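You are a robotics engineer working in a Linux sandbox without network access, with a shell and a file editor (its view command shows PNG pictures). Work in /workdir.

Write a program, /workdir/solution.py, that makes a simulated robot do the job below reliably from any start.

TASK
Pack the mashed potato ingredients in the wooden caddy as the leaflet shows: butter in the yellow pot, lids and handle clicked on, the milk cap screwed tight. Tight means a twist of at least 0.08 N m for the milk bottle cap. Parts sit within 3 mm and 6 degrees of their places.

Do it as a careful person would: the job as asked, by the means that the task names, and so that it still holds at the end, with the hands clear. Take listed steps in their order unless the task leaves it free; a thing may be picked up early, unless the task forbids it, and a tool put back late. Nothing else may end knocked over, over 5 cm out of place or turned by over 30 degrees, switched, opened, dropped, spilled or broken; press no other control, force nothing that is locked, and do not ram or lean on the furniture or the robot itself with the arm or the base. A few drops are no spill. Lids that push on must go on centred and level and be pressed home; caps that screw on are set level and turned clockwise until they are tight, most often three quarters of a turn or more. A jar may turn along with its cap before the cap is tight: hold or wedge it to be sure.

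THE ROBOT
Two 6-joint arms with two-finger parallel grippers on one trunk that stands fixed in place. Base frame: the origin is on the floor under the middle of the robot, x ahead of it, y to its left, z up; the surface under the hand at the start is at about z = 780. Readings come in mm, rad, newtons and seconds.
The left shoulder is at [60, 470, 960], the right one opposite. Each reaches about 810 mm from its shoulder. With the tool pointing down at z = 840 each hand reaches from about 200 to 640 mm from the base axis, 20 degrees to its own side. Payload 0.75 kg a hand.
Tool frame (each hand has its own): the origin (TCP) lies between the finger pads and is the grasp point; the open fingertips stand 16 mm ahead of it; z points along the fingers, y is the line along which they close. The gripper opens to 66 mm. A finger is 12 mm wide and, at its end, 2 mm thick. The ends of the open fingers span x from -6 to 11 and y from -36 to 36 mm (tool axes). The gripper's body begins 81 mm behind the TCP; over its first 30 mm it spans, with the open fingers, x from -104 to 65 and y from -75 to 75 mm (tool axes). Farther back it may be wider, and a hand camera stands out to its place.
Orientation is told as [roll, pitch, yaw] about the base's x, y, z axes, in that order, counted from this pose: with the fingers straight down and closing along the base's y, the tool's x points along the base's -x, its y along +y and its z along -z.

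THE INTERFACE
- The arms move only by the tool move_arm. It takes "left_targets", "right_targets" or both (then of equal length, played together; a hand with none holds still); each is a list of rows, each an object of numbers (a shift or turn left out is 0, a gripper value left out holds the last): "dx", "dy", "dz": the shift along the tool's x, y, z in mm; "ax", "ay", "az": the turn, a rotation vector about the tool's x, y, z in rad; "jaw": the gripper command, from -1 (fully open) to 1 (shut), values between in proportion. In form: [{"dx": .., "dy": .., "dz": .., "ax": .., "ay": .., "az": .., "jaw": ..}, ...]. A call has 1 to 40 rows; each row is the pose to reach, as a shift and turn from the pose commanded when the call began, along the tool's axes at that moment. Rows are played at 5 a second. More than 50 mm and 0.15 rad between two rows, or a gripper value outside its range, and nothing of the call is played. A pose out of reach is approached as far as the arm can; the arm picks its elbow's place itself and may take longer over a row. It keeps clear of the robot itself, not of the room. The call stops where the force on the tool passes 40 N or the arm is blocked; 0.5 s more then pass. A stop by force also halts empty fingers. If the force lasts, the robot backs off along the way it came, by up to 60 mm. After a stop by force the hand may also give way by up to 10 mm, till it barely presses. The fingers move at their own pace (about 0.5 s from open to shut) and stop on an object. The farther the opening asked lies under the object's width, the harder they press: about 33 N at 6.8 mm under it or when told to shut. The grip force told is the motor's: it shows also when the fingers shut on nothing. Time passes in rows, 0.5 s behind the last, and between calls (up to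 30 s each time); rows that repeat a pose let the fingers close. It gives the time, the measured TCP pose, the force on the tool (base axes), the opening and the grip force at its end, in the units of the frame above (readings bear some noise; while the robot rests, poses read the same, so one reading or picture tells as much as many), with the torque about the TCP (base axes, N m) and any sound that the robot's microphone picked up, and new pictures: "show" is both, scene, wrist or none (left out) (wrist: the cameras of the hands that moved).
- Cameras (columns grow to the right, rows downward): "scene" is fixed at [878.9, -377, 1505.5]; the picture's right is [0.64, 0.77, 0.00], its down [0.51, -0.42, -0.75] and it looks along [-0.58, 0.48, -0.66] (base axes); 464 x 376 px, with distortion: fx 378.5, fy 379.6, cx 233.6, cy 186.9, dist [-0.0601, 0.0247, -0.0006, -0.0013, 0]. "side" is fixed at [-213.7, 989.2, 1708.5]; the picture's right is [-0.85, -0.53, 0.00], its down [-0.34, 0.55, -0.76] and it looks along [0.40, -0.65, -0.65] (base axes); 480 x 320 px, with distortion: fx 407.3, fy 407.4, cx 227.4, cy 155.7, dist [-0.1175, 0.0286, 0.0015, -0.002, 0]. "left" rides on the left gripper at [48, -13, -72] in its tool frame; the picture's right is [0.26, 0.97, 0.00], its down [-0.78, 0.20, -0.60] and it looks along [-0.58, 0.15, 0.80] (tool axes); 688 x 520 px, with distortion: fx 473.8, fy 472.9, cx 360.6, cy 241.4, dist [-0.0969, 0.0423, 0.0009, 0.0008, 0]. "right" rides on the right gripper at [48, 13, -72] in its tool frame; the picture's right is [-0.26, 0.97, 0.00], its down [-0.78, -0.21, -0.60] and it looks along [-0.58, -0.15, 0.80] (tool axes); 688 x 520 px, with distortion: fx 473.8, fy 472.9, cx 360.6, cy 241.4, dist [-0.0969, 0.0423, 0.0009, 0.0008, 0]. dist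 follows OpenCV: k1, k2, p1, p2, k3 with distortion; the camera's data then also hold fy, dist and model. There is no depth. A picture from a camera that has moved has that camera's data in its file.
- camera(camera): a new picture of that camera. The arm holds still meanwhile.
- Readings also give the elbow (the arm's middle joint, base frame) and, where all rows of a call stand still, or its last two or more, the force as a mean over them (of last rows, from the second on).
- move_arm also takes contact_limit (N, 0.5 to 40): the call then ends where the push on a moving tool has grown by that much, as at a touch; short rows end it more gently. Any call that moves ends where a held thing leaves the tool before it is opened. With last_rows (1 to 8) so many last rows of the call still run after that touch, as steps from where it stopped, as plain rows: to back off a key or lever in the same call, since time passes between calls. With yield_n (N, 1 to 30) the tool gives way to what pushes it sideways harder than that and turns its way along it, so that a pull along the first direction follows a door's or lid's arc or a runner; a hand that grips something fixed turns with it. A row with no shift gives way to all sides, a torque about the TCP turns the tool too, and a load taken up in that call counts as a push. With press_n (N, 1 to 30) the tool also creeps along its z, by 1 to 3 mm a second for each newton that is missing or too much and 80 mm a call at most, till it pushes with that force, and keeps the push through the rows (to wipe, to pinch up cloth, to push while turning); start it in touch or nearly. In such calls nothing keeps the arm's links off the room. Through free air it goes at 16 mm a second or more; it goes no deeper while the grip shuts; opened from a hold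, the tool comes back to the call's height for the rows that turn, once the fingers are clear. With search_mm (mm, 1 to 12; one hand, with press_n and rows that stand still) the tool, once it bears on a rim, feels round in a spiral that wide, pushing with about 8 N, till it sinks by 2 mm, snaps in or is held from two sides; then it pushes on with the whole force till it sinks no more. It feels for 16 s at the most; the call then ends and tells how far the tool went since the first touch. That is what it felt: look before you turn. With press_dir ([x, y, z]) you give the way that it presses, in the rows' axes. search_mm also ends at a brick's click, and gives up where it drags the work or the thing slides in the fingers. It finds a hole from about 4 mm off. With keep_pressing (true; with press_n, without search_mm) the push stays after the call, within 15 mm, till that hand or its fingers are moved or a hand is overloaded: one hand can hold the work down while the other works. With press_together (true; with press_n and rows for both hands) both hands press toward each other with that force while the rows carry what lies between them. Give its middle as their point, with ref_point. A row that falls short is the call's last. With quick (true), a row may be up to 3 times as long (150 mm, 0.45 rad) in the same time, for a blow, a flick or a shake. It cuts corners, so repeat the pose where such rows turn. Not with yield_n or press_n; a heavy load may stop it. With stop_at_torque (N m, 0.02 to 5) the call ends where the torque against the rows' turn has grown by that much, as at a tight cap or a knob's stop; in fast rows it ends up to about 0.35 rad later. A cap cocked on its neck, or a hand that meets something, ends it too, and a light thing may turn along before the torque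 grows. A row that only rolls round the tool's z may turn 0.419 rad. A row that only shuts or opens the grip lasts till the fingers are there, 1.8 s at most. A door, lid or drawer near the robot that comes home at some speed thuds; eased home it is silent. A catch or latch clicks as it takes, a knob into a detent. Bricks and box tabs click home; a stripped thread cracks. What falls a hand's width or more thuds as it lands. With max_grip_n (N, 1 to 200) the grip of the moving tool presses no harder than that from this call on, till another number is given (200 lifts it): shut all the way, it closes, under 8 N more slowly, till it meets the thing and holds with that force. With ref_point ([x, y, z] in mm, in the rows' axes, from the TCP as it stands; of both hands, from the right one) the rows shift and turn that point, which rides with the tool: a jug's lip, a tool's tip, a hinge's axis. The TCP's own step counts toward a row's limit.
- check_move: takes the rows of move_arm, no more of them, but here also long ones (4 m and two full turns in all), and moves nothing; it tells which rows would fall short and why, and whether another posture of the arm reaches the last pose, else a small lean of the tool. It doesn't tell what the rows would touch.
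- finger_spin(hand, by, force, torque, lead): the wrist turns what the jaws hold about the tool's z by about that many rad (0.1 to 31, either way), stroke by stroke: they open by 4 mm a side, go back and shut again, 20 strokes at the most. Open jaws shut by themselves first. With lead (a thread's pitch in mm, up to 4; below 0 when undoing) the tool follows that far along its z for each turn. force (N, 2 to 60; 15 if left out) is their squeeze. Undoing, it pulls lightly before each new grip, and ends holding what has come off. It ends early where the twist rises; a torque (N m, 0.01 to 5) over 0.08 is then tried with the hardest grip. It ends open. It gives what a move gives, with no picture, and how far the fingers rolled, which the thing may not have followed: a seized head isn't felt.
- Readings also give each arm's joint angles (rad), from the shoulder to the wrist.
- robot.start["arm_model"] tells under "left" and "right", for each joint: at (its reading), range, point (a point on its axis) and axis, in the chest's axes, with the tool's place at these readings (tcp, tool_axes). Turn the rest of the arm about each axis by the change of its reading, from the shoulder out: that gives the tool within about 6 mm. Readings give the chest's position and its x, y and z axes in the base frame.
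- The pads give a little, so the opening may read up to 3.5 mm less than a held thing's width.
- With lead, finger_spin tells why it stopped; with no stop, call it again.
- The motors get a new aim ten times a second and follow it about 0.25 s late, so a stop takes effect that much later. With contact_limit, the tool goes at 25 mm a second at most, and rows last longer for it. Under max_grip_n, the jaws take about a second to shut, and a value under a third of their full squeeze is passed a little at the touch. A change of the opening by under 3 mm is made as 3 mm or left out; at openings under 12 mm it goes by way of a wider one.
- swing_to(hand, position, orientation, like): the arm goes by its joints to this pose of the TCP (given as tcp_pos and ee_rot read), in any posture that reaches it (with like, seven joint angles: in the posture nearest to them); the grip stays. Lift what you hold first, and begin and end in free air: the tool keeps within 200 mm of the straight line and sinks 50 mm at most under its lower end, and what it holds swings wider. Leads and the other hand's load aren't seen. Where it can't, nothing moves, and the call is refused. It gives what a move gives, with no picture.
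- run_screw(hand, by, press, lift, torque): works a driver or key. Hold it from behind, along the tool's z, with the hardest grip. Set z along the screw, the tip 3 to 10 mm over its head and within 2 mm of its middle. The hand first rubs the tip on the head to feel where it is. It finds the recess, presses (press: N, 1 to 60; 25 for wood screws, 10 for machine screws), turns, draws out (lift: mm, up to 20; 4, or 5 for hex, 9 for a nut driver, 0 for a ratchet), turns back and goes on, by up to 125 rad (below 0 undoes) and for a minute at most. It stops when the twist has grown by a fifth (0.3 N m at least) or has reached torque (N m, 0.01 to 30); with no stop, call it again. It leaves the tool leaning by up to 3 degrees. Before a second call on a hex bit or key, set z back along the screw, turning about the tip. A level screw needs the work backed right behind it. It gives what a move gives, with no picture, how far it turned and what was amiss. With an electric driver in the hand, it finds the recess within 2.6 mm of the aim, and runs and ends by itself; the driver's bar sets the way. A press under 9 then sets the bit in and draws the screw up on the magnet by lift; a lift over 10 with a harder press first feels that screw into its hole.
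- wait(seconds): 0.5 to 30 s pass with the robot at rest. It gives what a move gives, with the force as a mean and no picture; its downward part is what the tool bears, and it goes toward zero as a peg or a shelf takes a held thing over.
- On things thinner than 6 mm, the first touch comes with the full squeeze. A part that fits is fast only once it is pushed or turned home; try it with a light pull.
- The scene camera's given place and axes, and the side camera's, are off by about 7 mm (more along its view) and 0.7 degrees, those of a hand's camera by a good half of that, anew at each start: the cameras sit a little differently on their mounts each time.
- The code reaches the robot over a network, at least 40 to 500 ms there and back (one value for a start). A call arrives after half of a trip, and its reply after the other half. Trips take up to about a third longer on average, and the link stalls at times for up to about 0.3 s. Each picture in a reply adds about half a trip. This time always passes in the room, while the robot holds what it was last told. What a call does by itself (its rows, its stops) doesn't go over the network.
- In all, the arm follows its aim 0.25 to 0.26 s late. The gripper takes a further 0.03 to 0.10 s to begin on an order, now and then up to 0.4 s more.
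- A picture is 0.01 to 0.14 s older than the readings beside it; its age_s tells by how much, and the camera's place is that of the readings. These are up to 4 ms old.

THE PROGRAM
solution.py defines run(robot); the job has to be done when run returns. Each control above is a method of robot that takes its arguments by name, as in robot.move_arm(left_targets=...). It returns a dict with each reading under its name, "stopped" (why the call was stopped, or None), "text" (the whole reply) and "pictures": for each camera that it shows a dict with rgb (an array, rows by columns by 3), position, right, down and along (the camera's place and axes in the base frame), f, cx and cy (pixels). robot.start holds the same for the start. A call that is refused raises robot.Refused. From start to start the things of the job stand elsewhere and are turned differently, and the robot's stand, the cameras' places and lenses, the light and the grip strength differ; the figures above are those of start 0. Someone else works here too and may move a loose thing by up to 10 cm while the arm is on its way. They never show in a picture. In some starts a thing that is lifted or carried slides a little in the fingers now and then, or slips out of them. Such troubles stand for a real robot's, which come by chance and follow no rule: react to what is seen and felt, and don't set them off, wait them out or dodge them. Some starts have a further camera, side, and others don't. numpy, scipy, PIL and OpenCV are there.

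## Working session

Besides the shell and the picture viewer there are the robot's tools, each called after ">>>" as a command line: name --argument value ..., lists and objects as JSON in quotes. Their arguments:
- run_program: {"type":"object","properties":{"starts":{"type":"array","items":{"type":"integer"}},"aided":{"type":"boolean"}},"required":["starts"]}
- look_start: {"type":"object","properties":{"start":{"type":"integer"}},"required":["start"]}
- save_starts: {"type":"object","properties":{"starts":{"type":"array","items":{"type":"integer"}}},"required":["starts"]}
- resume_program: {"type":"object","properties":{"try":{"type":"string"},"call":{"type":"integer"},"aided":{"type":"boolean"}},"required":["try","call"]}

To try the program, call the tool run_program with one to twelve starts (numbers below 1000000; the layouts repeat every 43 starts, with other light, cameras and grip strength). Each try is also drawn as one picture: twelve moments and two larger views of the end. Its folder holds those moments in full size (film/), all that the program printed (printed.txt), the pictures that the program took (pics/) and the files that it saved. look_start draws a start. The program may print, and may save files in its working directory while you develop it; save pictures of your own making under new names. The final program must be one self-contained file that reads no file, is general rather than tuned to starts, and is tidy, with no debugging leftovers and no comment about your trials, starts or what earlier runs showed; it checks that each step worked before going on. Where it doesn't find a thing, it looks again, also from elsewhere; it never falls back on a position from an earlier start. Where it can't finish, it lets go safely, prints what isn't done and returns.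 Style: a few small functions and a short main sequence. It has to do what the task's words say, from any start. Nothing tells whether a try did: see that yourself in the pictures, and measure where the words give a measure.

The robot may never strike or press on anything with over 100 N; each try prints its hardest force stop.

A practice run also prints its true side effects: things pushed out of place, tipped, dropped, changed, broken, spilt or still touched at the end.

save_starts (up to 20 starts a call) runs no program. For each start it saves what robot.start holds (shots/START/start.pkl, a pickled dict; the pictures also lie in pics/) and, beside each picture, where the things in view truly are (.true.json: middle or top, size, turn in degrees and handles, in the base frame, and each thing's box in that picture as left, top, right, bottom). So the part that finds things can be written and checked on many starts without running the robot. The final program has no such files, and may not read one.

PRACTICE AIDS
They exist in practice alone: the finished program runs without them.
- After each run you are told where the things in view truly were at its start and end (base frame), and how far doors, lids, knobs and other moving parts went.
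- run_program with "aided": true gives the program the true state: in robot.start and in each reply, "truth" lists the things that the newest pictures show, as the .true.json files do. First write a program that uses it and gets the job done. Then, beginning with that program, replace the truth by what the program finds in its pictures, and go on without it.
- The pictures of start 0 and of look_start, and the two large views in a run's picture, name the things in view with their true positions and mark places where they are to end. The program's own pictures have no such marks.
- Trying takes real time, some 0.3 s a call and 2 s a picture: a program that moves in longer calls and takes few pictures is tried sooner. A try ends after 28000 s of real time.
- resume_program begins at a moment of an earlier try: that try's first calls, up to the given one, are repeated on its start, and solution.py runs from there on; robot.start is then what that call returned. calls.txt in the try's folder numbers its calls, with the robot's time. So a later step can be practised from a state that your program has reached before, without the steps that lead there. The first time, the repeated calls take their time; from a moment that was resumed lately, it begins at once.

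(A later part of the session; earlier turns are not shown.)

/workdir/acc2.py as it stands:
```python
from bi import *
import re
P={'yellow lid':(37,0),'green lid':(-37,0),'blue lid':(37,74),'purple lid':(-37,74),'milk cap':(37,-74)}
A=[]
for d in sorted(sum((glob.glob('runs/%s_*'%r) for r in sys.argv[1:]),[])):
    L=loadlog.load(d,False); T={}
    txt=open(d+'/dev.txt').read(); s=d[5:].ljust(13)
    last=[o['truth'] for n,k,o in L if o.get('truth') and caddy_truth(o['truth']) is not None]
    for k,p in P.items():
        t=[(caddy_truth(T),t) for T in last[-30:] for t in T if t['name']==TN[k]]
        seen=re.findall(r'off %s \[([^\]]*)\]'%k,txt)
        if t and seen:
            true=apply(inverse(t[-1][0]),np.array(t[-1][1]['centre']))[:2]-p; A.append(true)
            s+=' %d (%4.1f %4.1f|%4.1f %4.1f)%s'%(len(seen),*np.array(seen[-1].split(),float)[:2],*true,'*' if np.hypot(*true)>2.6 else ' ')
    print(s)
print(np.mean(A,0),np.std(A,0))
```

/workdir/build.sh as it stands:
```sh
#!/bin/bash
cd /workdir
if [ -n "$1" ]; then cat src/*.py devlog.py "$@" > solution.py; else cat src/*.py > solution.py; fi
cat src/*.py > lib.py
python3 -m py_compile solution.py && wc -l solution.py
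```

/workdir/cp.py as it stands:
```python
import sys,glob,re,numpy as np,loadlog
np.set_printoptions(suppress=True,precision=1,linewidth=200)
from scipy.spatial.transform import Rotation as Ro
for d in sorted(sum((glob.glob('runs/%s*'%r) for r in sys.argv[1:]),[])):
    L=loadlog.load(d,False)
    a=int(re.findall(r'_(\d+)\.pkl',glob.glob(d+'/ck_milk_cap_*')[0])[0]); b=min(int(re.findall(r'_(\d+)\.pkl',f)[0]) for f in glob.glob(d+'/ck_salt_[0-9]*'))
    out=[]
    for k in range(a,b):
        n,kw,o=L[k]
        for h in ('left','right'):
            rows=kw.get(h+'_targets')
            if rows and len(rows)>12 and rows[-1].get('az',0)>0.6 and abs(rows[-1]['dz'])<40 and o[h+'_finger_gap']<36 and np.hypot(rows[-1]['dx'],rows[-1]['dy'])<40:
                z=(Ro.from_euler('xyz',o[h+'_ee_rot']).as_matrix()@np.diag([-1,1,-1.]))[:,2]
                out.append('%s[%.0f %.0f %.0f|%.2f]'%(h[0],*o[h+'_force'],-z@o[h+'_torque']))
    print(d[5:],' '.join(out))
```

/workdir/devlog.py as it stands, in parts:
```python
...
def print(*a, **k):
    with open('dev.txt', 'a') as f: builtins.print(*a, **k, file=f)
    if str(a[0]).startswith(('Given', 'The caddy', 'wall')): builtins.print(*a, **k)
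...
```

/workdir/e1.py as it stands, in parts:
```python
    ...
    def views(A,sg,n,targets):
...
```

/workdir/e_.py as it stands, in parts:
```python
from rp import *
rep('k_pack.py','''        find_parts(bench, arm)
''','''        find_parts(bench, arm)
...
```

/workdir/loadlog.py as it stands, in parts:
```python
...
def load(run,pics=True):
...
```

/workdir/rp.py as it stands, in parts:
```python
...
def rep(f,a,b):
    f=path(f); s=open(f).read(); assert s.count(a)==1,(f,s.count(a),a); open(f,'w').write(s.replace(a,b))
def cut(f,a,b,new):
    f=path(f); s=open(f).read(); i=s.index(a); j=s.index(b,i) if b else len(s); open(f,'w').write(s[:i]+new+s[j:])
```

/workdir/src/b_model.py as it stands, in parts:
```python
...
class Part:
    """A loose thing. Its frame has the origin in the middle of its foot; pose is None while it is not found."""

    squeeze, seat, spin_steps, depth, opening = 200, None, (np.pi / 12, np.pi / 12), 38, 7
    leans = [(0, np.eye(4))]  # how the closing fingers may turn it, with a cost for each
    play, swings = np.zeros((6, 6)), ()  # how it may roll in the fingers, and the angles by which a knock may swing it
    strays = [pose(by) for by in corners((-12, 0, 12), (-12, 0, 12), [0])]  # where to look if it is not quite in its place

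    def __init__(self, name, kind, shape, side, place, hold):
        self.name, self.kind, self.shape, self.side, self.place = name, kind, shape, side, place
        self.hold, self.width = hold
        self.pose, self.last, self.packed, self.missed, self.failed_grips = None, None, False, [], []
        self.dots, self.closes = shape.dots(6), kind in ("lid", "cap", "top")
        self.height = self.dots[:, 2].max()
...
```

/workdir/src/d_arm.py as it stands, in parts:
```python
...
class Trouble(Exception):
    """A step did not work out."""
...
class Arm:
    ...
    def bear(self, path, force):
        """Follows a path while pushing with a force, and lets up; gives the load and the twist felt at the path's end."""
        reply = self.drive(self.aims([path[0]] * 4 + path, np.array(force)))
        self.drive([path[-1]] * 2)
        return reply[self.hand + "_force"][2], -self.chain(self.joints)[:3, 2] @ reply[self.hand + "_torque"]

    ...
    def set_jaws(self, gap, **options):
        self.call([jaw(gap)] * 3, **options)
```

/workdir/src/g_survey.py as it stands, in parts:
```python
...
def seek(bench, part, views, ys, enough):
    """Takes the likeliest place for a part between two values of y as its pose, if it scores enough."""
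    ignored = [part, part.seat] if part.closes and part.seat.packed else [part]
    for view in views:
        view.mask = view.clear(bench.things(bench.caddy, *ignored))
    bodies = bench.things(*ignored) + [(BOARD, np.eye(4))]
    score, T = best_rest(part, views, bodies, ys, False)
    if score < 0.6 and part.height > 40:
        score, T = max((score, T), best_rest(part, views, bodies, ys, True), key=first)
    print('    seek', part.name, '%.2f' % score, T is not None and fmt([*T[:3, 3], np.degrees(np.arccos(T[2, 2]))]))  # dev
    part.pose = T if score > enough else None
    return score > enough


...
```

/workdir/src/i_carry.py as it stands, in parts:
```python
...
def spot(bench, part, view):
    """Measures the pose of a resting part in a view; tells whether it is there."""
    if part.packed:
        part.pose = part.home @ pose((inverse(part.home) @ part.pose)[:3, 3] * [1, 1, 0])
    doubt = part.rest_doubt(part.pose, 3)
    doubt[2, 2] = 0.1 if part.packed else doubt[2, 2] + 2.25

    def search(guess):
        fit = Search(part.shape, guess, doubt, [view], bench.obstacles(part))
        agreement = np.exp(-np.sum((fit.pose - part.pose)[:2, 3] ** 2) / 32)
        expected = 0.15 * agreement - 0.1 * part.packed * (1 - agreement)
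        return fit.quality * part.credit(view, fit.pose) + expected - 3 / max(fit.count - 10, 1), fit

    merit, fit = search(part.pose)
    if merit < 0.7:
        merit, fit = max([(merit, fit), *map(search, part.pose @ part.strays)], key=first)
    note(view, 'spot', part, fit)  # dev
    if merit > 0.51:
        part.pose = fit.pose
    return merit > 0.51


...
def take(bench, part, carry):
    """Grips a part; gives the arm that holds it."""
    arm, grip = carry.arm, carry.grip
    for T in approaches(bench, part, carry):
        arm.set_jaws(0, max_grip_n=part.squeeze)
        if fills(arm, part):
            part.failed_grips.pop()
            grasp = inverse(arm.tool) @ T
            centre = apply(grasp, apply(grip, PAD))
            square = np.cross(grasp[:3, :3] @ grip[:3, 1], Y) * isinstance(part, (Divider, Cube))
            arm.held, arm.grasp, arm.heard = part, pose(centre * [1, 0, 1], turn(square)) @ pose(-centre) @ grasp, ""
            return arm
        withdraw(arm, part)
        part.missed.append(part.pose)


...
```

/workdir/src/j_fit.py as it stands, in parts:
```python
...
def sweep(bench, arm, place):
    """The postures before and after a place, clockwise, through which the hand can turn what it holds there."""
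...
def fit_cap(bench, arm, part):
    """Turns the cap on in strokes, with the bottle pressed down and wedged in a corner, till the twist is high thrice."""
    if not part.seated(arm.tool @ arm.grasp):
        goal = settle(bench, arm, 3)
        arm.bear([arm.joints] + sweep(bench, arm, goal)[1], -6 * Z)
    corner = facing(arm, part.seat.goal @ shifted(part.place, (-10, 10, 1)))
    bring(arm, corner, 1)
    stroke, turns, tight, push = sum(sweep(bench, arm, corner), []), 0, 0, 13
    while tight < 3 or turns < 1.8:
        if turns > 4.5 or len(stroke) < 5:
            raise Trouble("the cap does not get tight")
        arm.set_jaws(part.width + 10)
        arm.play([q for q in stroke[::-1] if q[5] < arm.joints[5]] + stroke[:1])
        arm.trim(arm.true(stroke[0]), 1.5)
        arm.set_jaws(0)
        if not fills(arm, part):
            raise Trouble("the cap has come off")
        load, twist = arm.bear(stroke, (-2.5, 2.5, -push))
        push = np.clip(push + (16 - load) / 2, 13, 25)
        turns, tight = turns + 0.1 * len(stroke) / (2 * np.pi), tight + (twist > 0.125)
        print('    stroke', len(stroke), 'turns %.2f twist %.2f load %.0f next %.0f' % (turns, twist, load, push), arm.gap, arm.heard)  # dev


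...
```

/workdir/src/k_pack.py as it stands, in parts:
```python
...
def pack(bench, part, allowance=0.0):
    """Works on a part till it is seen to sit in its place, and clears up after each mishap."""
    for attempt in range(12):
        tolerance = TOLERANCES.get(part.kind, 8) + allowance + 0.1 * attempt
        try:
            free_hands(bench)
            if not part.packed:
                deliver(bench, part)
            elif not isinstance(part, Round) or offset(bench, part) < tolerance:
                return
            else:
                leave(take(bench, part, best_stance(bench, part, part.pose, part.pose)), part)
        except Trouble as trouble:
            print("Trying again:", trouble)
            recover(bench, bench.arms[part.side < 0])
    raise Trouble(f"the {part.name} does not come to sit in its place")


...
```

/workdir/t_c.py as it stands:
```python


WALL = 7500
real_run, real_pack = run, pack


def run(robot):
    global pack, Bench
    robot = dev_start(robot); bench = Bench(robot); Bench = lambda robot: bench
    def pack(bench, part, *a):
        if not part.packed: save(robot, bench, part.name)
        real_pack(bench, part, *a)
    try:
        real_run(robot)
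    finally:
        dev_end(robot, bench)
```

```bash
cd /workdir; python3 acc2.py 056; grep -H "Trying again" runs/056*/dev.txt | cut -c6-; for d in runs/056*; do echo $d $(grep stroke $d/dev.txt | awk '{print $4"/"$6"/"$8"/"$10}' | tail -6); done
```

```text
056_start110  3 (-0.2 -1.9| 0.6 -1.3)  3 (-0.6  0.2| 0.6 -1.0)  3 (-0.7 -0.4|-0.0 -0.3)  3 (-1.6  1.1|-0.0 -0.0)  3 ( 0.5 -0.7| 0.4 -1.3) 
056_start112  3 (-0.1 -0.5|-0.3  0.4)  4 ( 1.0 -0.2| 1.7 -0.4)  3 ( 0.5 -0.9| 1.0 -0.7)  3 (-0.3 -0.3| 0.9 -0.4)  3 (-0.1 -1.7|-0.6 -1.6) 
056_start113  3 (-0.7  0.5| 0.3  0.3)  3 (-1.2 -0.2|-0.7 -0.3)  3 (-0.4 -0.3| 0.6 -0.6)  3 (-0.0 -0.4| 0.6 -0.4)  3 ( 1.7 -0.0| 1.1  0.3) 
056_start114  3 ( 1.0  0.1| 1.4  0.7)  3 (-1.5 -0.8|-0.7 -1.0)  3 (-0.8  0.5|-0.4  0.7)  3 (-0.7  1.0| 0.6 -0.0)  4 (-0.5 -0.7| 0.0 -0.3) 
056_start116  3 (-0.2 -1.1|-0.7  0.0)  3 (-1.0  0.1|-0.7 -0.7)  3 (-0.1  0.2|-0.4 -1.0)  3 ( 0.2 -0.9| 0.6 -1.7)  3 ( 0.3 -0.1| 0.0  0.0) 
056_start119  3 ( 0.1  1.4|-0.3  0.4)  3 (-0.8 -0.6|-0.3 -0.3)  3 (-0.4 -0.1| 1.0 -0.7)  4 (-1.1 -0.2|-0.1 -1.3)  3 ( 1.2 -1.6| 0.4 -1.7) 
056_start121  3 (-0.9  1.5|-0.3  0.7)  3 (-0.3 -0.1|-0.3 -0.0)  3 ( 0.0 -0.1|-0.0 -0.3)  3 (-0.1  0.0| 1.0 -0.0)  3 ( 0.9 -0.1| 0.4 -0.3) 
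056_start122  3 (-0.1  0.9| 0.3  1.6)  3 (-1.4 -0.4|-0.7 -0.9)  3 (-1.3  0.0|-0.1 -0.5)  3 (-1.0 -0.6|-0.1 -0.9)  4 (-1.4  0.6|-1.2  0.5) 
056_start123  3 (-0.3  0.4| 0.0  0.4)  3 (-1.0  0.2|-1.0 -0.3)  3 ( 0.2 -0.9| 0.3 -0.6)  3 ( 0.2 -0.2| 0.3 -0.3)  3 ( 0.0 -1.0| 0.7 -1.7) 
056_start135  3 (-0.3 -0.2|-0.7  1.0)  3 (-0.9 -0.4| 0.3 -1.0)  3 (-0.7 -0.9|-0.7 -1.0)  3 ( 0.3  0.6| 0.3  0.0)  3 ( 0.2  1.0| 1.3  1.0) 
056_start143  3 (-0.2  1.0|-0.3  0.6)  3 ( 0.1  0.3| 0.6 -0.3)  3 (-0.4 -0.6|-0.2 -0.4)  3 (-0.3 -0.0|-0.2 -0.2)  4 ( 1.0 -0.5| 0.5 -0.5) 
056_start144  3 (-1.5  0.3|-0.3 -0.6)  3 (-0.5 -0.5|-0.3 -0.3)  3 (-0.1  0.1|-0.0 -0.6)  3 ( 0.6 -1.0| 0.9 -1.4)  4 ( 0.4  0.2|-0.6 -0.6) 
[ 0.11 -0.36] [0.63 0.7 ]
056_start114/dev.txt:Trying again: the cap has come off
056_start122/dev.txt:Trying again: the blue lid is not where it was, or out of reach
056_start123/dev.txt:Trying again: the salt is not to be seen
056_start135/dev.txt:Trying again: the blue pot is not where it was, or out of reach
056_start143/dev.txt:Trying again: the cap does not get tight
056_start144/dev.txt:Trying again: the purple pot is not where it was, or out of reach
runs/056_start110 0.41/0.01/12/15 0.83/-0.07/16/15 1.24/0.02/15/15 1.66/0.20/23/13 2.07/0.19/15/14 2.48/0.14/13/15
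runs/056_start112 0.83/0.14/15/14 1.03/0.09/17/13 1.24/0.06/15/14 1.45/0.09/15/14 1.66/0.20/17/13 1.86/0.16/16/13
runs/056_start113 0.83/0.20/15/14 1.03/0.29/18/13 1.24/0.16/16/13 1.45/0.14/16/13 1.66/0.22/19/13 1.86/0.31/16/13
runs/056_start114 0.41/0.07/7/18 0.41/0.00/18/13 0.83/0.02/20/13 1.24/0.16/16/13 1.66/0.22/20/13 2.07/0.19/18/13
runs/056_start116 0.41/0.06/6/18 0.83/0.04/15/18 1.24/0.03/11/21 1.66/0.14/14/22 2.07/0.15/14/22 2.48/0.18/16/22
runs/056_start119 0.41/0.07/10/16 0.83/0.05/21/14 1.24/0.02/14/15 1.66/0.19/18/14 2.07/0.20/15/14 2.48/0.19/17/14
runs/056_start121 0.41/0.01/16/13 0.83/0.00/16/13 1.24/-0.04/14/14 1.66/0.20/18/13 2.07/0.13/14/14 2.48/0.22/16/14
runs/056_start122 1.03/0.08/16/13 1.24/0.05/16/13 1.45/0.11/16/13 1.66/0.28/18/13 1.86/0.23/16/13 2.07/0.21/18/13
runs/056_start123 0.91/0.00/18/14 1.21/0.02/15/14 1.51/0.17/15/15 1.81/0.24/19/13 2.12/0.11/15/14 2.42/0.22/15/14
runs/056_start135 1.24/0.03/19/13 1.66/0.12/14/14 2.07/0.11/17/14 2.48/0.24/20/13 2.90/0.16/16/13 3.31/0.24/19/13
runs/056_start143 4.55/0.10/17/24 0.41/0.20/16/13 0.83/0.17/13/14 1.24/0.18/18/13 1.66/0.12/11/16 2.07/0.18/13/17
runs/056_start144 0.41/-0.01/7/18 0.83/0.05/13/19 1.24/0.01/12/21 1.66/0.17/15/22 2.07/0.14/16/22 2.48/0.15/15/22
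```

```bash
cd /workdir && for s in 114 143; do echo == $s; sed -n '/^milk cap/,/^salt /p' runs/056_start$s/dev.txt | cut -c1-130 | grep -v "track caddy" | head -50; done; echo == 123; grep -n "salt" runs/056_start123/dev.txt | cut -c1-140 | head -20; python3 cp.py 056_start143 056_start114
```

```text
== 114
milk cap right True cost 0.02 tilt 5 t1342 call 436
    held milk cap q0.95 n44 [-0.5 -0.4 0.7 -0.4 0.3 0.0]
    spot milk bottle q0.55 n57 [-0.6 -0.0 -0.0 -0.2 -0.1 -0.0]
    at 14 [0.5 0.2 12.7 0.1 -0.0 0.0] F [0.8 1.5 -0.6] gap 33.4 
    at -1 [1.8 0.3 2.0 0.3 -0.3 -0.0] F [1.0 1.1 2.6] gap 33.4 
    at 1 [5.4 -2.6 3.4 0.2 -0.6 -0.0] F [4.4 0.4 6.7] gap 33.4 
    stroke 26 turns 0.41 twist 0.07 load 7 next 18 32.8 
Trying again: the cap has come off
    seek milk cap 0.74 [40.8 -62.3 89.1 0.2]
    spot milk cap q0.86 n47 [0.3 -0.1 0.3 -0.0 0.0 0.0]
    grip [0.8 -0.3 1.1 0.1 0.2 -0.3] F [0.4 0.9 -0.5] gap 48.3 
milk cap right True cost 0.00 tilt 0 t1463 call 481
    at 1 [2.8 -0.5 2.4 0.2 -0.3 0.0] F [1.8 0.6 -0.2] gap 33.9 
    stroke 26 turns 0.41 twist 0.00 load 18 next 13 33.1 
    stroke 26 turns 0.83 twist 0.02 load 20 next 13 33.6 
    stroke 26 turns 1.24 twist 0.16 load 16 next 13 33.8 
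    stroke 26 turns 1.66 twist 0.22 load 20 next 13 33.8 
    stroke 26 turns 2.07 twist 0.19 load 18 next 13 33.4 
    at 2 [0.2 0.0 0.8 -0.0 -0.1 0.0] F [0.1 0.6 0.2] gap 33.4 
    spot milk cap q0.93 n56 [0.8 -1.6 -0.3 0.0 0.1 -0.0]
    off milk cap [1.0 -1.6 -0.3]
    TRUE milk cap [37.7 -76.7 86.0 101.0] tilt 0
    spot salt q0.54 n105 [1.0 -0.7 0.6 -0.0 -0.0 0.0]
    grip [0.4 0.5 -1.9 0.0 -0.2 -0.3] F [-1.6 -0.6 -0.4] gap 41.9 
salt right True cost 0.02 tilt 0 t1590 call 523
== 143
milk cap right True cost 0.11 tilt 10 t1109 call 416
    held milk cap q0.81 n45 [0.1 -0.1 0.1 0.0 -0.1 0.0]
    spot milk bottle q0.75 n68 [0.8 -0.2 0.0 0.2 -0.0 0.0]
    at 14 [-0.5 -0.1 13.9 -0.1 0.1 -0.0] F [0.2 0.7 -0.1] gap 33.7 
    at -1 [0.9 -0.8 -0.1 -0.1 0.1 -0.0] F [3.1 3.3 4.9] gap 33.7 
    at 1 [0.8 0.0 1.6 0.3 -0.1 0.0] F [2.4 2.5 0.3] gap 33.7 
    stroke 26 turns 0.41 twist 0.04 load 7 next 18 33.7 
    stroke 26 turns 0.83 twist 0.01 load 13 next 19 33.7 
    stroke 26 turns 1.24 twist 0.03 load 12 next 21 33.0 
    stroke 26 turns 1.66 twist 0.09 load 16 next 21 33.7 
    stroke 26 turns 2.07 twist 0.08 load 14 next 23 33.7 
    stroke 26 turns 2.48 twist 0.13 load 14 next 24 33.0 
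    stroke 26 turns 2.90 twist 0.09 load 15 next 24 33.7 
    stroke 26 turns 3.31 twist 0.08 load 13 next 25 33.0 
    stroke 26 turns 3.72 twist 0.20 load 18 next 24 33.7 
    stroke 26 turns 4.14 twist 0.08 load 14 next 25 33.0 
    stroke 26 turns 4.55 twist 0.10 load 17 next 24 33.7 
Trying again: the cap does not get tight
    spot milk cap q0.78 n57 [0.6 2.1 2.2 -0.0 -0.1 0.0]
    grip [-0.4 0.6 0.6 -0.0 0.0 0.0] F [1.3 2.0 -0.3] gap 48.5 
milk cap right True cost 0.05 tilt 0 t1363 call 499
    at 1 [0.0 -0.4 -1.4 -0.5 0.1 -0.0] F [2.0 2.8 0.3] gap 33.7 
    stroke 26 turns 0.41 twist 0.20 load 16 next 13 34.0 
    stroke 26 turns 0.83 twist 0.17 load 13 next 14 33.0 
    stroke 26 turns 1.24 twist 0.18 load 18 next 13 33.3 
    stroke 26 turns 1.66 twist 0.12 load 11 next 16 33.7 
    stroke 26 turns 2.07 twist 0.18 load 13 next 17 33.0 
    at 2 [0.1 0.4 -0.0 0.1 -0.1 -0.0] F [0.4 1.7 0.0] gap 33.0 
    spot milk cap q0.85 n55 [1.4 1.5 -0.3 0.1 0.0 -0.0]
    off milk cap [1.6 1.8 -0.3]
    TRUE milk cap [37.5 -72.4 86.0 101.0] tilt 0
    spot milk cap q0.82 n57 [-0.7 0.4 -0.1 0.0 -0.0 0.0]
    grip [-0.5 0.2 -0.5 0.0 0.1 0.3] F [1.8 2.3 -0.4] gap 48.8 
    at 2 [0.1 0.0 -0.2 -0.1 0.1 0.0] F [0.1 -0.3 -1.2] gap 33.7 
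    spot milk cap q0.82 n55 [0.6 -0.4 -0.1 0.1 0.0 -0.0]
    off milk cap [0.7 -0.4 -0.1]
    TRUE milk cap [37.4 -74.4 86.0 101.0] tilt 0
    spot salt q0.73 n102 [-1.4 0.6 2.3 0.1 0.0 0.0]
    grip [-0.9 0.1 -0.6 -0.2 0.0 -0.2] F [-0.8 0.6 -0.8] gap 41.9 
salt right True cost 0.01 tilt 0 t1499 call 550
== 123
15:    seek salt 0.38 [-66.4 -434.9 -0.1 96.3]
17:    seek salt top 0.60 [67.2 -425.9 -3.3 36.3]
245:    seek salt 0.41 [-66.9 -473.6 -11.6 0.1]
246:    seek salt 0.35 [191.1 -28.2 -0.8 90.1]
247:Trying again: the salt is not to be seen
249:    seek salt 0.43 [-67.4 -473.7 -11.5 0.1]
250:    spot salt q0.40 n105 [0.7 0.3 0.8 -0.2 0.1 -0.0]
252:salt right True cost 0.01 tilt 0 t1545 call 566
254:    held salt q0.83 n91 [0.2 -0.2 -0.4 -0.7 -0.2 0.0]
258:    held salt q0.84 n91 [0.1 -0.1 0.2 0.0 -0.0 0.0]
262:    spot salt q0.73 n104 [0.0 -1.0 0.3 -0.4 0.0 0.0]
263:    off salt [0.7 -0.4 0.3]
264:    TRUE salt [-35.0 -57.4 6.0 69.0] tilt 0
280:    spot salt top q0.66 n78 [0.5 -1.2 -1.1 -3.2 0.3 0.1]
282:salt top right True cost 0.42 tilt 15 t1682 call 621
284:    held salt top q0.77 n70 [-0.1 -1.3 1.1 -0.9 -0.1 -0.0]
285:    spot salt q0.70 n64 [-0.4 0.8 0.2 0.1 0.2 0.0]
291:    spot salt top q0.84 n77 [-0.2 -0.3 0.2 0.1 -0.0 0.0]
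292:    off salt top [0.6 -1.2 0.2]
327:    spot salt top q0.71 n78 [-0.4 0.3 0.1 0.1 -0.1 0.0]
056_start114 r[7 4 6|0.00] r[6 5 7|0.07] r[5 -0 18|0.00] r[2 -1 20|0.02] r[0 -4 16|0.16] r[1 1 20|0.22] r[0 -4 18|0.19]
056_start143 r[5 5 4|0.03] r[6 4 7|0.04] r[4 2 13|0.01] r[6 4 12|0.03] r[4 2 16|0.09] r[4 3 14|0.08] r[5 3 14|0.13] r[3 3 15|0.09] r[6 3 13|0.08] r[4 3 18|0.20] r[6 3 14|0.08] r[4 3 17|0.11] r[1 -2 16|0.20] r[2 -1 13|0.17] r[1 0 18|0.18] r[3 -0 11|0.12] r[0 -3 13|0.18]
```

```bash
cd /workdir && sed -n 243,253p runs/056_start123/dev.txt; cat s2.py | head -30; python3 - <<'E'
import pickle
V,_=pickle.load(open('/workdir/runs/056_start123/views.pkl','rb'))
print([(v['call'],v['hand'],[n for n,T in v['items']]) for v in V if 500<v['call']<570])
E
```

```text
    off milk cap [0.7 -0.7 -0.2]
    TRUE milk cap [37.7 -75.7 86.0 101.0] tilt 0
    seek salt 0.41 [-66.9 -473.6 -11.6 0.1]
    seek salt 0.35 [191.1 -28.2 -0.8 90.1]
Trying again: the salt is not to be seen
    track caddy q0.67 n678 [0.9 1.0 -0.7 -0.3 0.2 -0.0]
    seek salt 0.43 [-67.4 -473.7 -11.5 0.1]
    spot salt q0.40 n105 [0.7 0.3 0.8 -0.2 0.1 -0.0]
    grip [-0.8 0.4 0.9 -0.1 0.0 -0.2] F [-0.1 0.1 -0.7] gap 41.8 
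salt right True cost 0.01 tilt 0 t1545 call 566
    track caddy q0.63 n261 [-0.6 0.2 0.3 0.1 -0.2 -0.3]
"""s2.py RUN call [call..]: overlays for the views taken at (or just after) these calls; or RUN name:label"""
from dv import *
import sys
d=rundir(sys.argv[1]); out,_=pickle.load(open(d+'/views.pkl','rb')); L=loadlog.load(d); K={p.name:p for p in kit()}
def view(o):
    p=L[o['call']][2]['pictures'][o['hand']]; p['rgb']=loadlog.rgb(p); v=View(p,o['mount'],o['gap']); v.pose=o['pose']; return v
sel=[]
for a in sys.argv[2:]:
    if a.lstrip('-').isdigit(): sel.append(out[int(a)] if int(a)<0 else [o for o in out if o['call']>=int(a)][0])
    else: sel+=[o for o in out if any(n==a for n,T in o['items'])]
ims=[]; sc=2 if len(sel)==1 else 1
for o in sel[:9]:
    items=[(K[n].shape,T,(255,0,255) if n!='caddy' else (0,255,0)) for n,T in o['items']]
    ims.append(draw(view(o),items,sc,r=9 if sc==2 else 12)[::-1,::-1].copy())
mont(ims,'v/a.png',min(len(ims),2 if len(ims)<5 else 3),1 if len(ims)<5 else .67,[o['call'] for o in sel])
print(len(sel))
[(503, 'right', ['caddy', 'milk cap']), (506, 'right', []), (508, 'right', []), (510, 'right', []), (512, 'right', []), (514, 'right', []), (516, 'right', []), (518, 'right', []), (520, 'right', []), (524, 'left', []), (526, 'left', []), (528, 'left', []), (530, 'left', []), (532, 'left', []), (534, 'left', []), (536, 'left', []), (538, 'left', []), (543, 'right', ['caddy']), (546, 'right', []), (548, 'right', []), (550, 'right', []), (552, 'right', []), (554, 'right', []), (556, 'right', []), (558, 'right', []), (560, 'right', []), (563, 'right', ['salt'])]
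```

```bash
cd /workdir && python3 s2.py 056_start123 512 514 516 563; grep -H "seek salt 0\|spot salt q" runs/04[3-6]*/dev.txt runs/05[56]*/dev.txt 2>/dev/null | awk '{k=$1; if($2=="seek"){ if($4<0.52) print k,"seek",$4,$5,$6,$7} else if (substr($4,2)<0.56) print k,"spot",$4,$5}' | cut -c6- | head -40
```

```text
4
043_start10/dev.txt: spot q0.53 n104
043_start28/dev.txt: spot q0.49 n104
044_start48/dev.txt: spot q0.44 n104
044_start51/dev.txt: seek 0.51 [74.5 -173.0 14.4
044_start51/dev.txt: seek 0.47 [74.4 -173.0 14.5
044_start51/dev.txt: seek 0.48 [74.3 -173.3 14.6
044_start51/dev.txt: seek 0.46 [73.6 -234.0 17.2
044_start51/dev.txt: seek 0.46 [74.9 -172.9 13.8
044_start51/dev.txt: seek 0.49 [74.8 -172.9 14.0
044_start51/dev.txt: seek 0.38 [74.5 -173.0 14.2
044_start51/dev.txt: seek 0.44 [74.6 -230.5 16.0
044_start51/dev.txt: seek 0.39 [74.3 -173.2 14.5
044_start51/dev.txt: seek 0.38 [75.6 -172.6 11.8
044_start51/dev.txt: seek 0.35 [190.0 -48.8 1.3
044_start51/dev.txt: seek 0.41 [74.5 -173.0 14.5
044_start51/dev.txt: seek 0.39 [74.5 -230.5 16.2
044_start51/dev.txt: seek 0.38 [190.0 -27.3 2.7
044_start53/dev.txt: seek 0.50 [-18.2 -465.4 -11.5
044_start53/dev.txt: spot q0.46 n103
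044_start63/dev.txt: seek 0.51 [-104.7 -451.4 -12.0
055_start106/dev.txt: seek 0.44 [-104.8 -450.9 -11.3
055_start106/dev.txt: spot q0.52 n105
055_start138/dev.txt: spot q0.54 n96
056_start114/dev.txt: spot q0.54 n105
056_start123/dev.txt: seek 0.38 [-66.4 -434.9 -0.1
056_start123/dev.txt: seek 0.41 [-66.9 -473.6 -11.6
056_start123/dev.txt: seek 0.35 [191.1 -28.2 -0.8
056_start123/dev.txt: seek 0.43 [-67.4 -473.7 -11.5
056_start123/dev.txt: spot q0.40 n105
```

View /workdir/v/a.png

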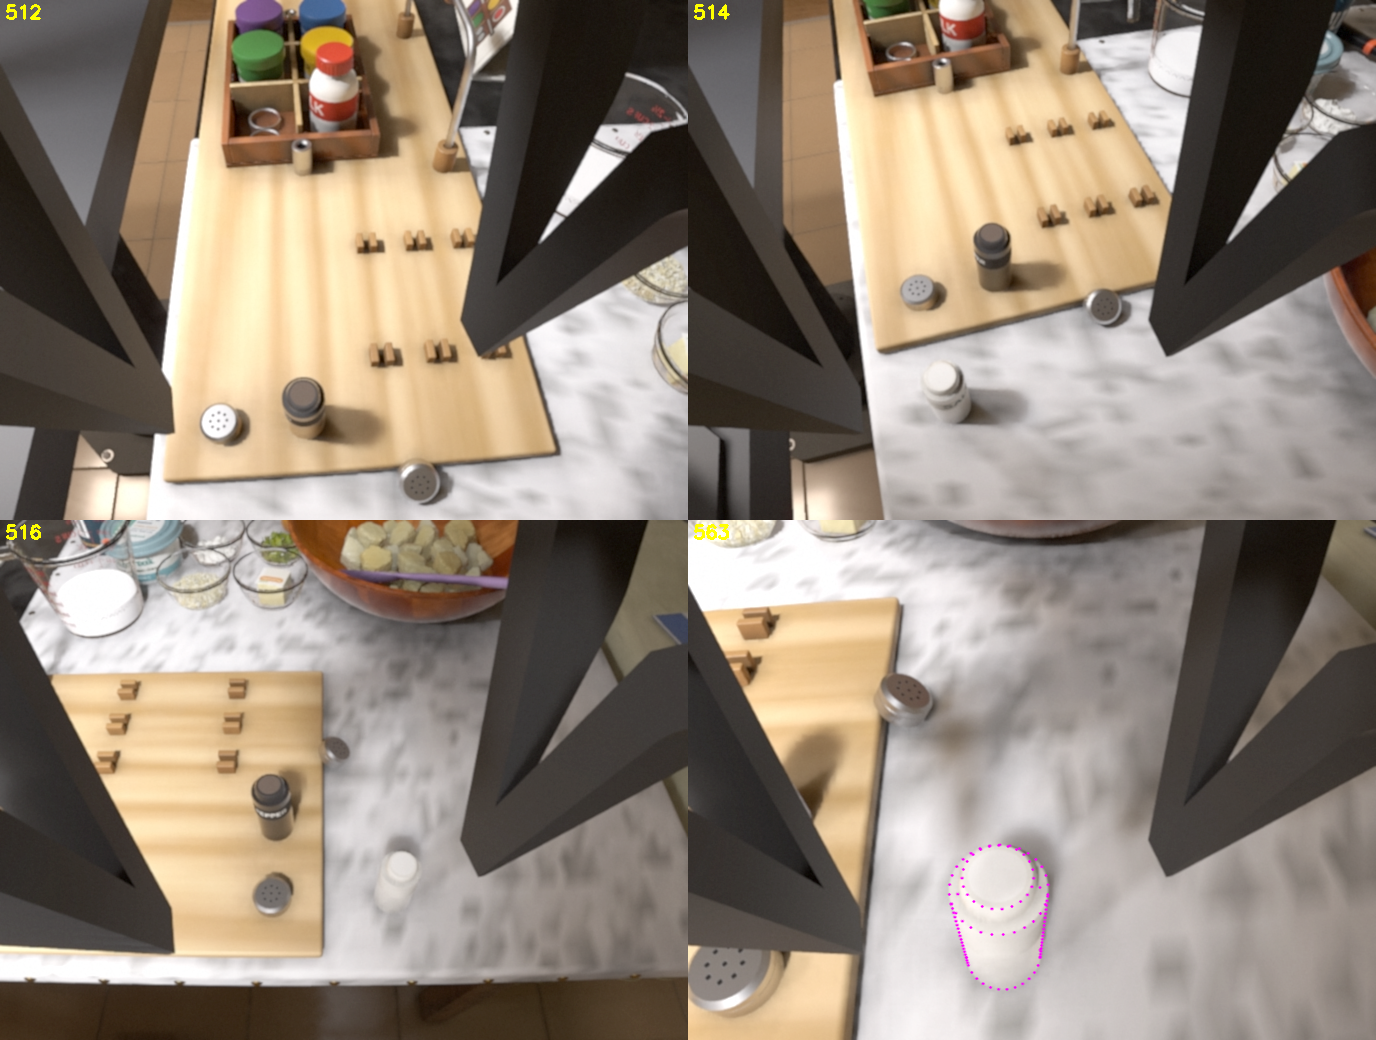

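```bash
cd /workdir && python3 - <<'E'
from rp import *
rep('b_model.py','''    squeeze, seat, spin_steps, depth, opening = 200, None, (np.pi / 12, np.pi / 12), 38, 7
''','''    squeeze, seat, spin_steps, depth, opening = 200, None, (np.pi / 12, np.pi / 12), 38, 7
    leniency = 0  # how much fainter than usual it may show, as white does on marble
''')
rep('g_survey.py','''    part.pose = T if score > enough else None
    return score > enough
''','''    part.pose = T if score > enough - part.leniency else None
    return part.pose is not None
''')
rep('i_carry.py','''    if merit > 0.51:
        part.pose = fit.pose
    return merit > 0.51
''','''    seen = merit > 0.51 - part.leniency
    if seen:
        part.pose = fit.pose
    return seen
''')
rep('i_carry.py','''            part.failed_grips.pop()
''','''            part.failed_grips, part.leniency = part.failed_grips[:-1], 0
''')
rep('k_pack.py','''            print("Trying again:", trouble)
''','''            print("Trying again:", trouble)
            part.leniency = min(part.leniency + 0.025 * (part.pose is None), 0.1)
''')
rep('j_fit.py','''till the twist is high thrice."""''','''till the twist stays high."""''')
cut('j_fit.py','''    stroke, turns, tight, push =''','''        arm.set_jaws(part.width + 10)''','''    stroke, turns, twists, push = sum(sweep(bench, arm, corner), []), 0, [], 13
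    while turns < 2.2 or np.mean(twists[-3:]) < 0.135:
        if turns > 4.5 or len(stroke) < 5:
            raise Trouble("the cap does not get tight")
''')
rep('j_fit.py','''        load, twist = arm.bear(stroke, (-2.5, 2.5, -push))
        push = np.clip(push + (16 - load) / 2, 13, 25)
        turns, tight = turns + 0.1 * len(stroke) / (2 * np.pi), tight + (twist > 0.125)
''','''        wedge = np.clip(3 * turns - 2, 2.5, 7)
        load, twist = arm.bear(stroke, (-wedge, wedge, -push))
        push = np.clip(push + (16 - load) / 2, 13, 25)
        turns, twists = turns + 0.1 * len(stroke) / (2 * np.pi), twists + [twist]
''')
E
sed -n '/^def fit_cap/,/^FITS/p' src/j_fit.py; cat rp.py
```

```text
def fit_cap(bench, arm, part):
    """Turns the cap on in strokes, with the bottle pressed down and wedged in a corner, till the twist stays high."""
    if not part.seated(arm.tool @ arm.grasp):
        goal = settle(bench, arm, 3)
        arm.bear([arm.joints] + sweep(bench, arm, goal)[1], -6 * Z)
    corner = facing(arm, part.seat.goal @ shifted(part.place, (-10, 10, 1)))
    bring(arm, corner, 1)
    stroke, turns, twists, push = sum(sweep(bench, arm, corner), []), 0, [], 13
    while turns < 2.2 or np.mean(twists[-3:]) < 0.135:
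        if turns > 4.5 or len(stroke) < 5:
            raise Trouble("the cap does not get tight")
        arm.set_jaws(part.width + 10)
        arm.play([q for q in stroke[::-1] if q[5] < arm.joints[5]] + stroke[:1])
        arm.trim(arm.true(stroke[0]), 1.5)
        arm.set_jaws(0)
        if not fills(arm, part):
            raise Trouble("the cap has come off")
        wedge = np.clip(3 * turns - 2, 2.5, 7)
        load, twist = arm.bear(stroke, (-wedge, wedge, -push))
        push = np.clip(push + (16 - load) / 2, 13, 25)
        turns, twists = turns + 0.1 * len(stroke) / (2 * np.pi), twists + [twist]
        print('    stroke', len(stroke), 'turns %.2f twist %.2f load %.0f next %.0f' % (turns, twist, load, push), arm.gap, arm.heard)  # dev


FITS = {"divider": fit_divider, "pot": fit_pot, "cube": fit_butter, "lid": fit_lid, "bottle": fit_pot, "cap": fit_cap,
def path(f): return '/workdir/src/'+f if not f.startswith(('/','t_')) and f[1]=='_' else f
def rep(f,a,b):
    f=path(f); s=open(f).read(); assert s.count(a)==1,(f,s.count(a),a); open(f,'w').write(s.replace(a,b))
def cut(f,a,b,new):
    f=path(f); s=open(f).read(); i=s.index(a); j=s.index(b,i) if b else len(s); open(f,'w').write(s[:i]+new+s[j:])
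```

```bash
cd /workdir; ./build.sh t_c.py && ./final.sh /tmp/f.py
```

```text
2207 solution.py
unused ['run']
undefined []
2029 lines, longest 124
214 [(28, 'route'), (25, 'rests'), (21, 'watch'), (21, 'slot_in'), (21, 'push_home')]
```

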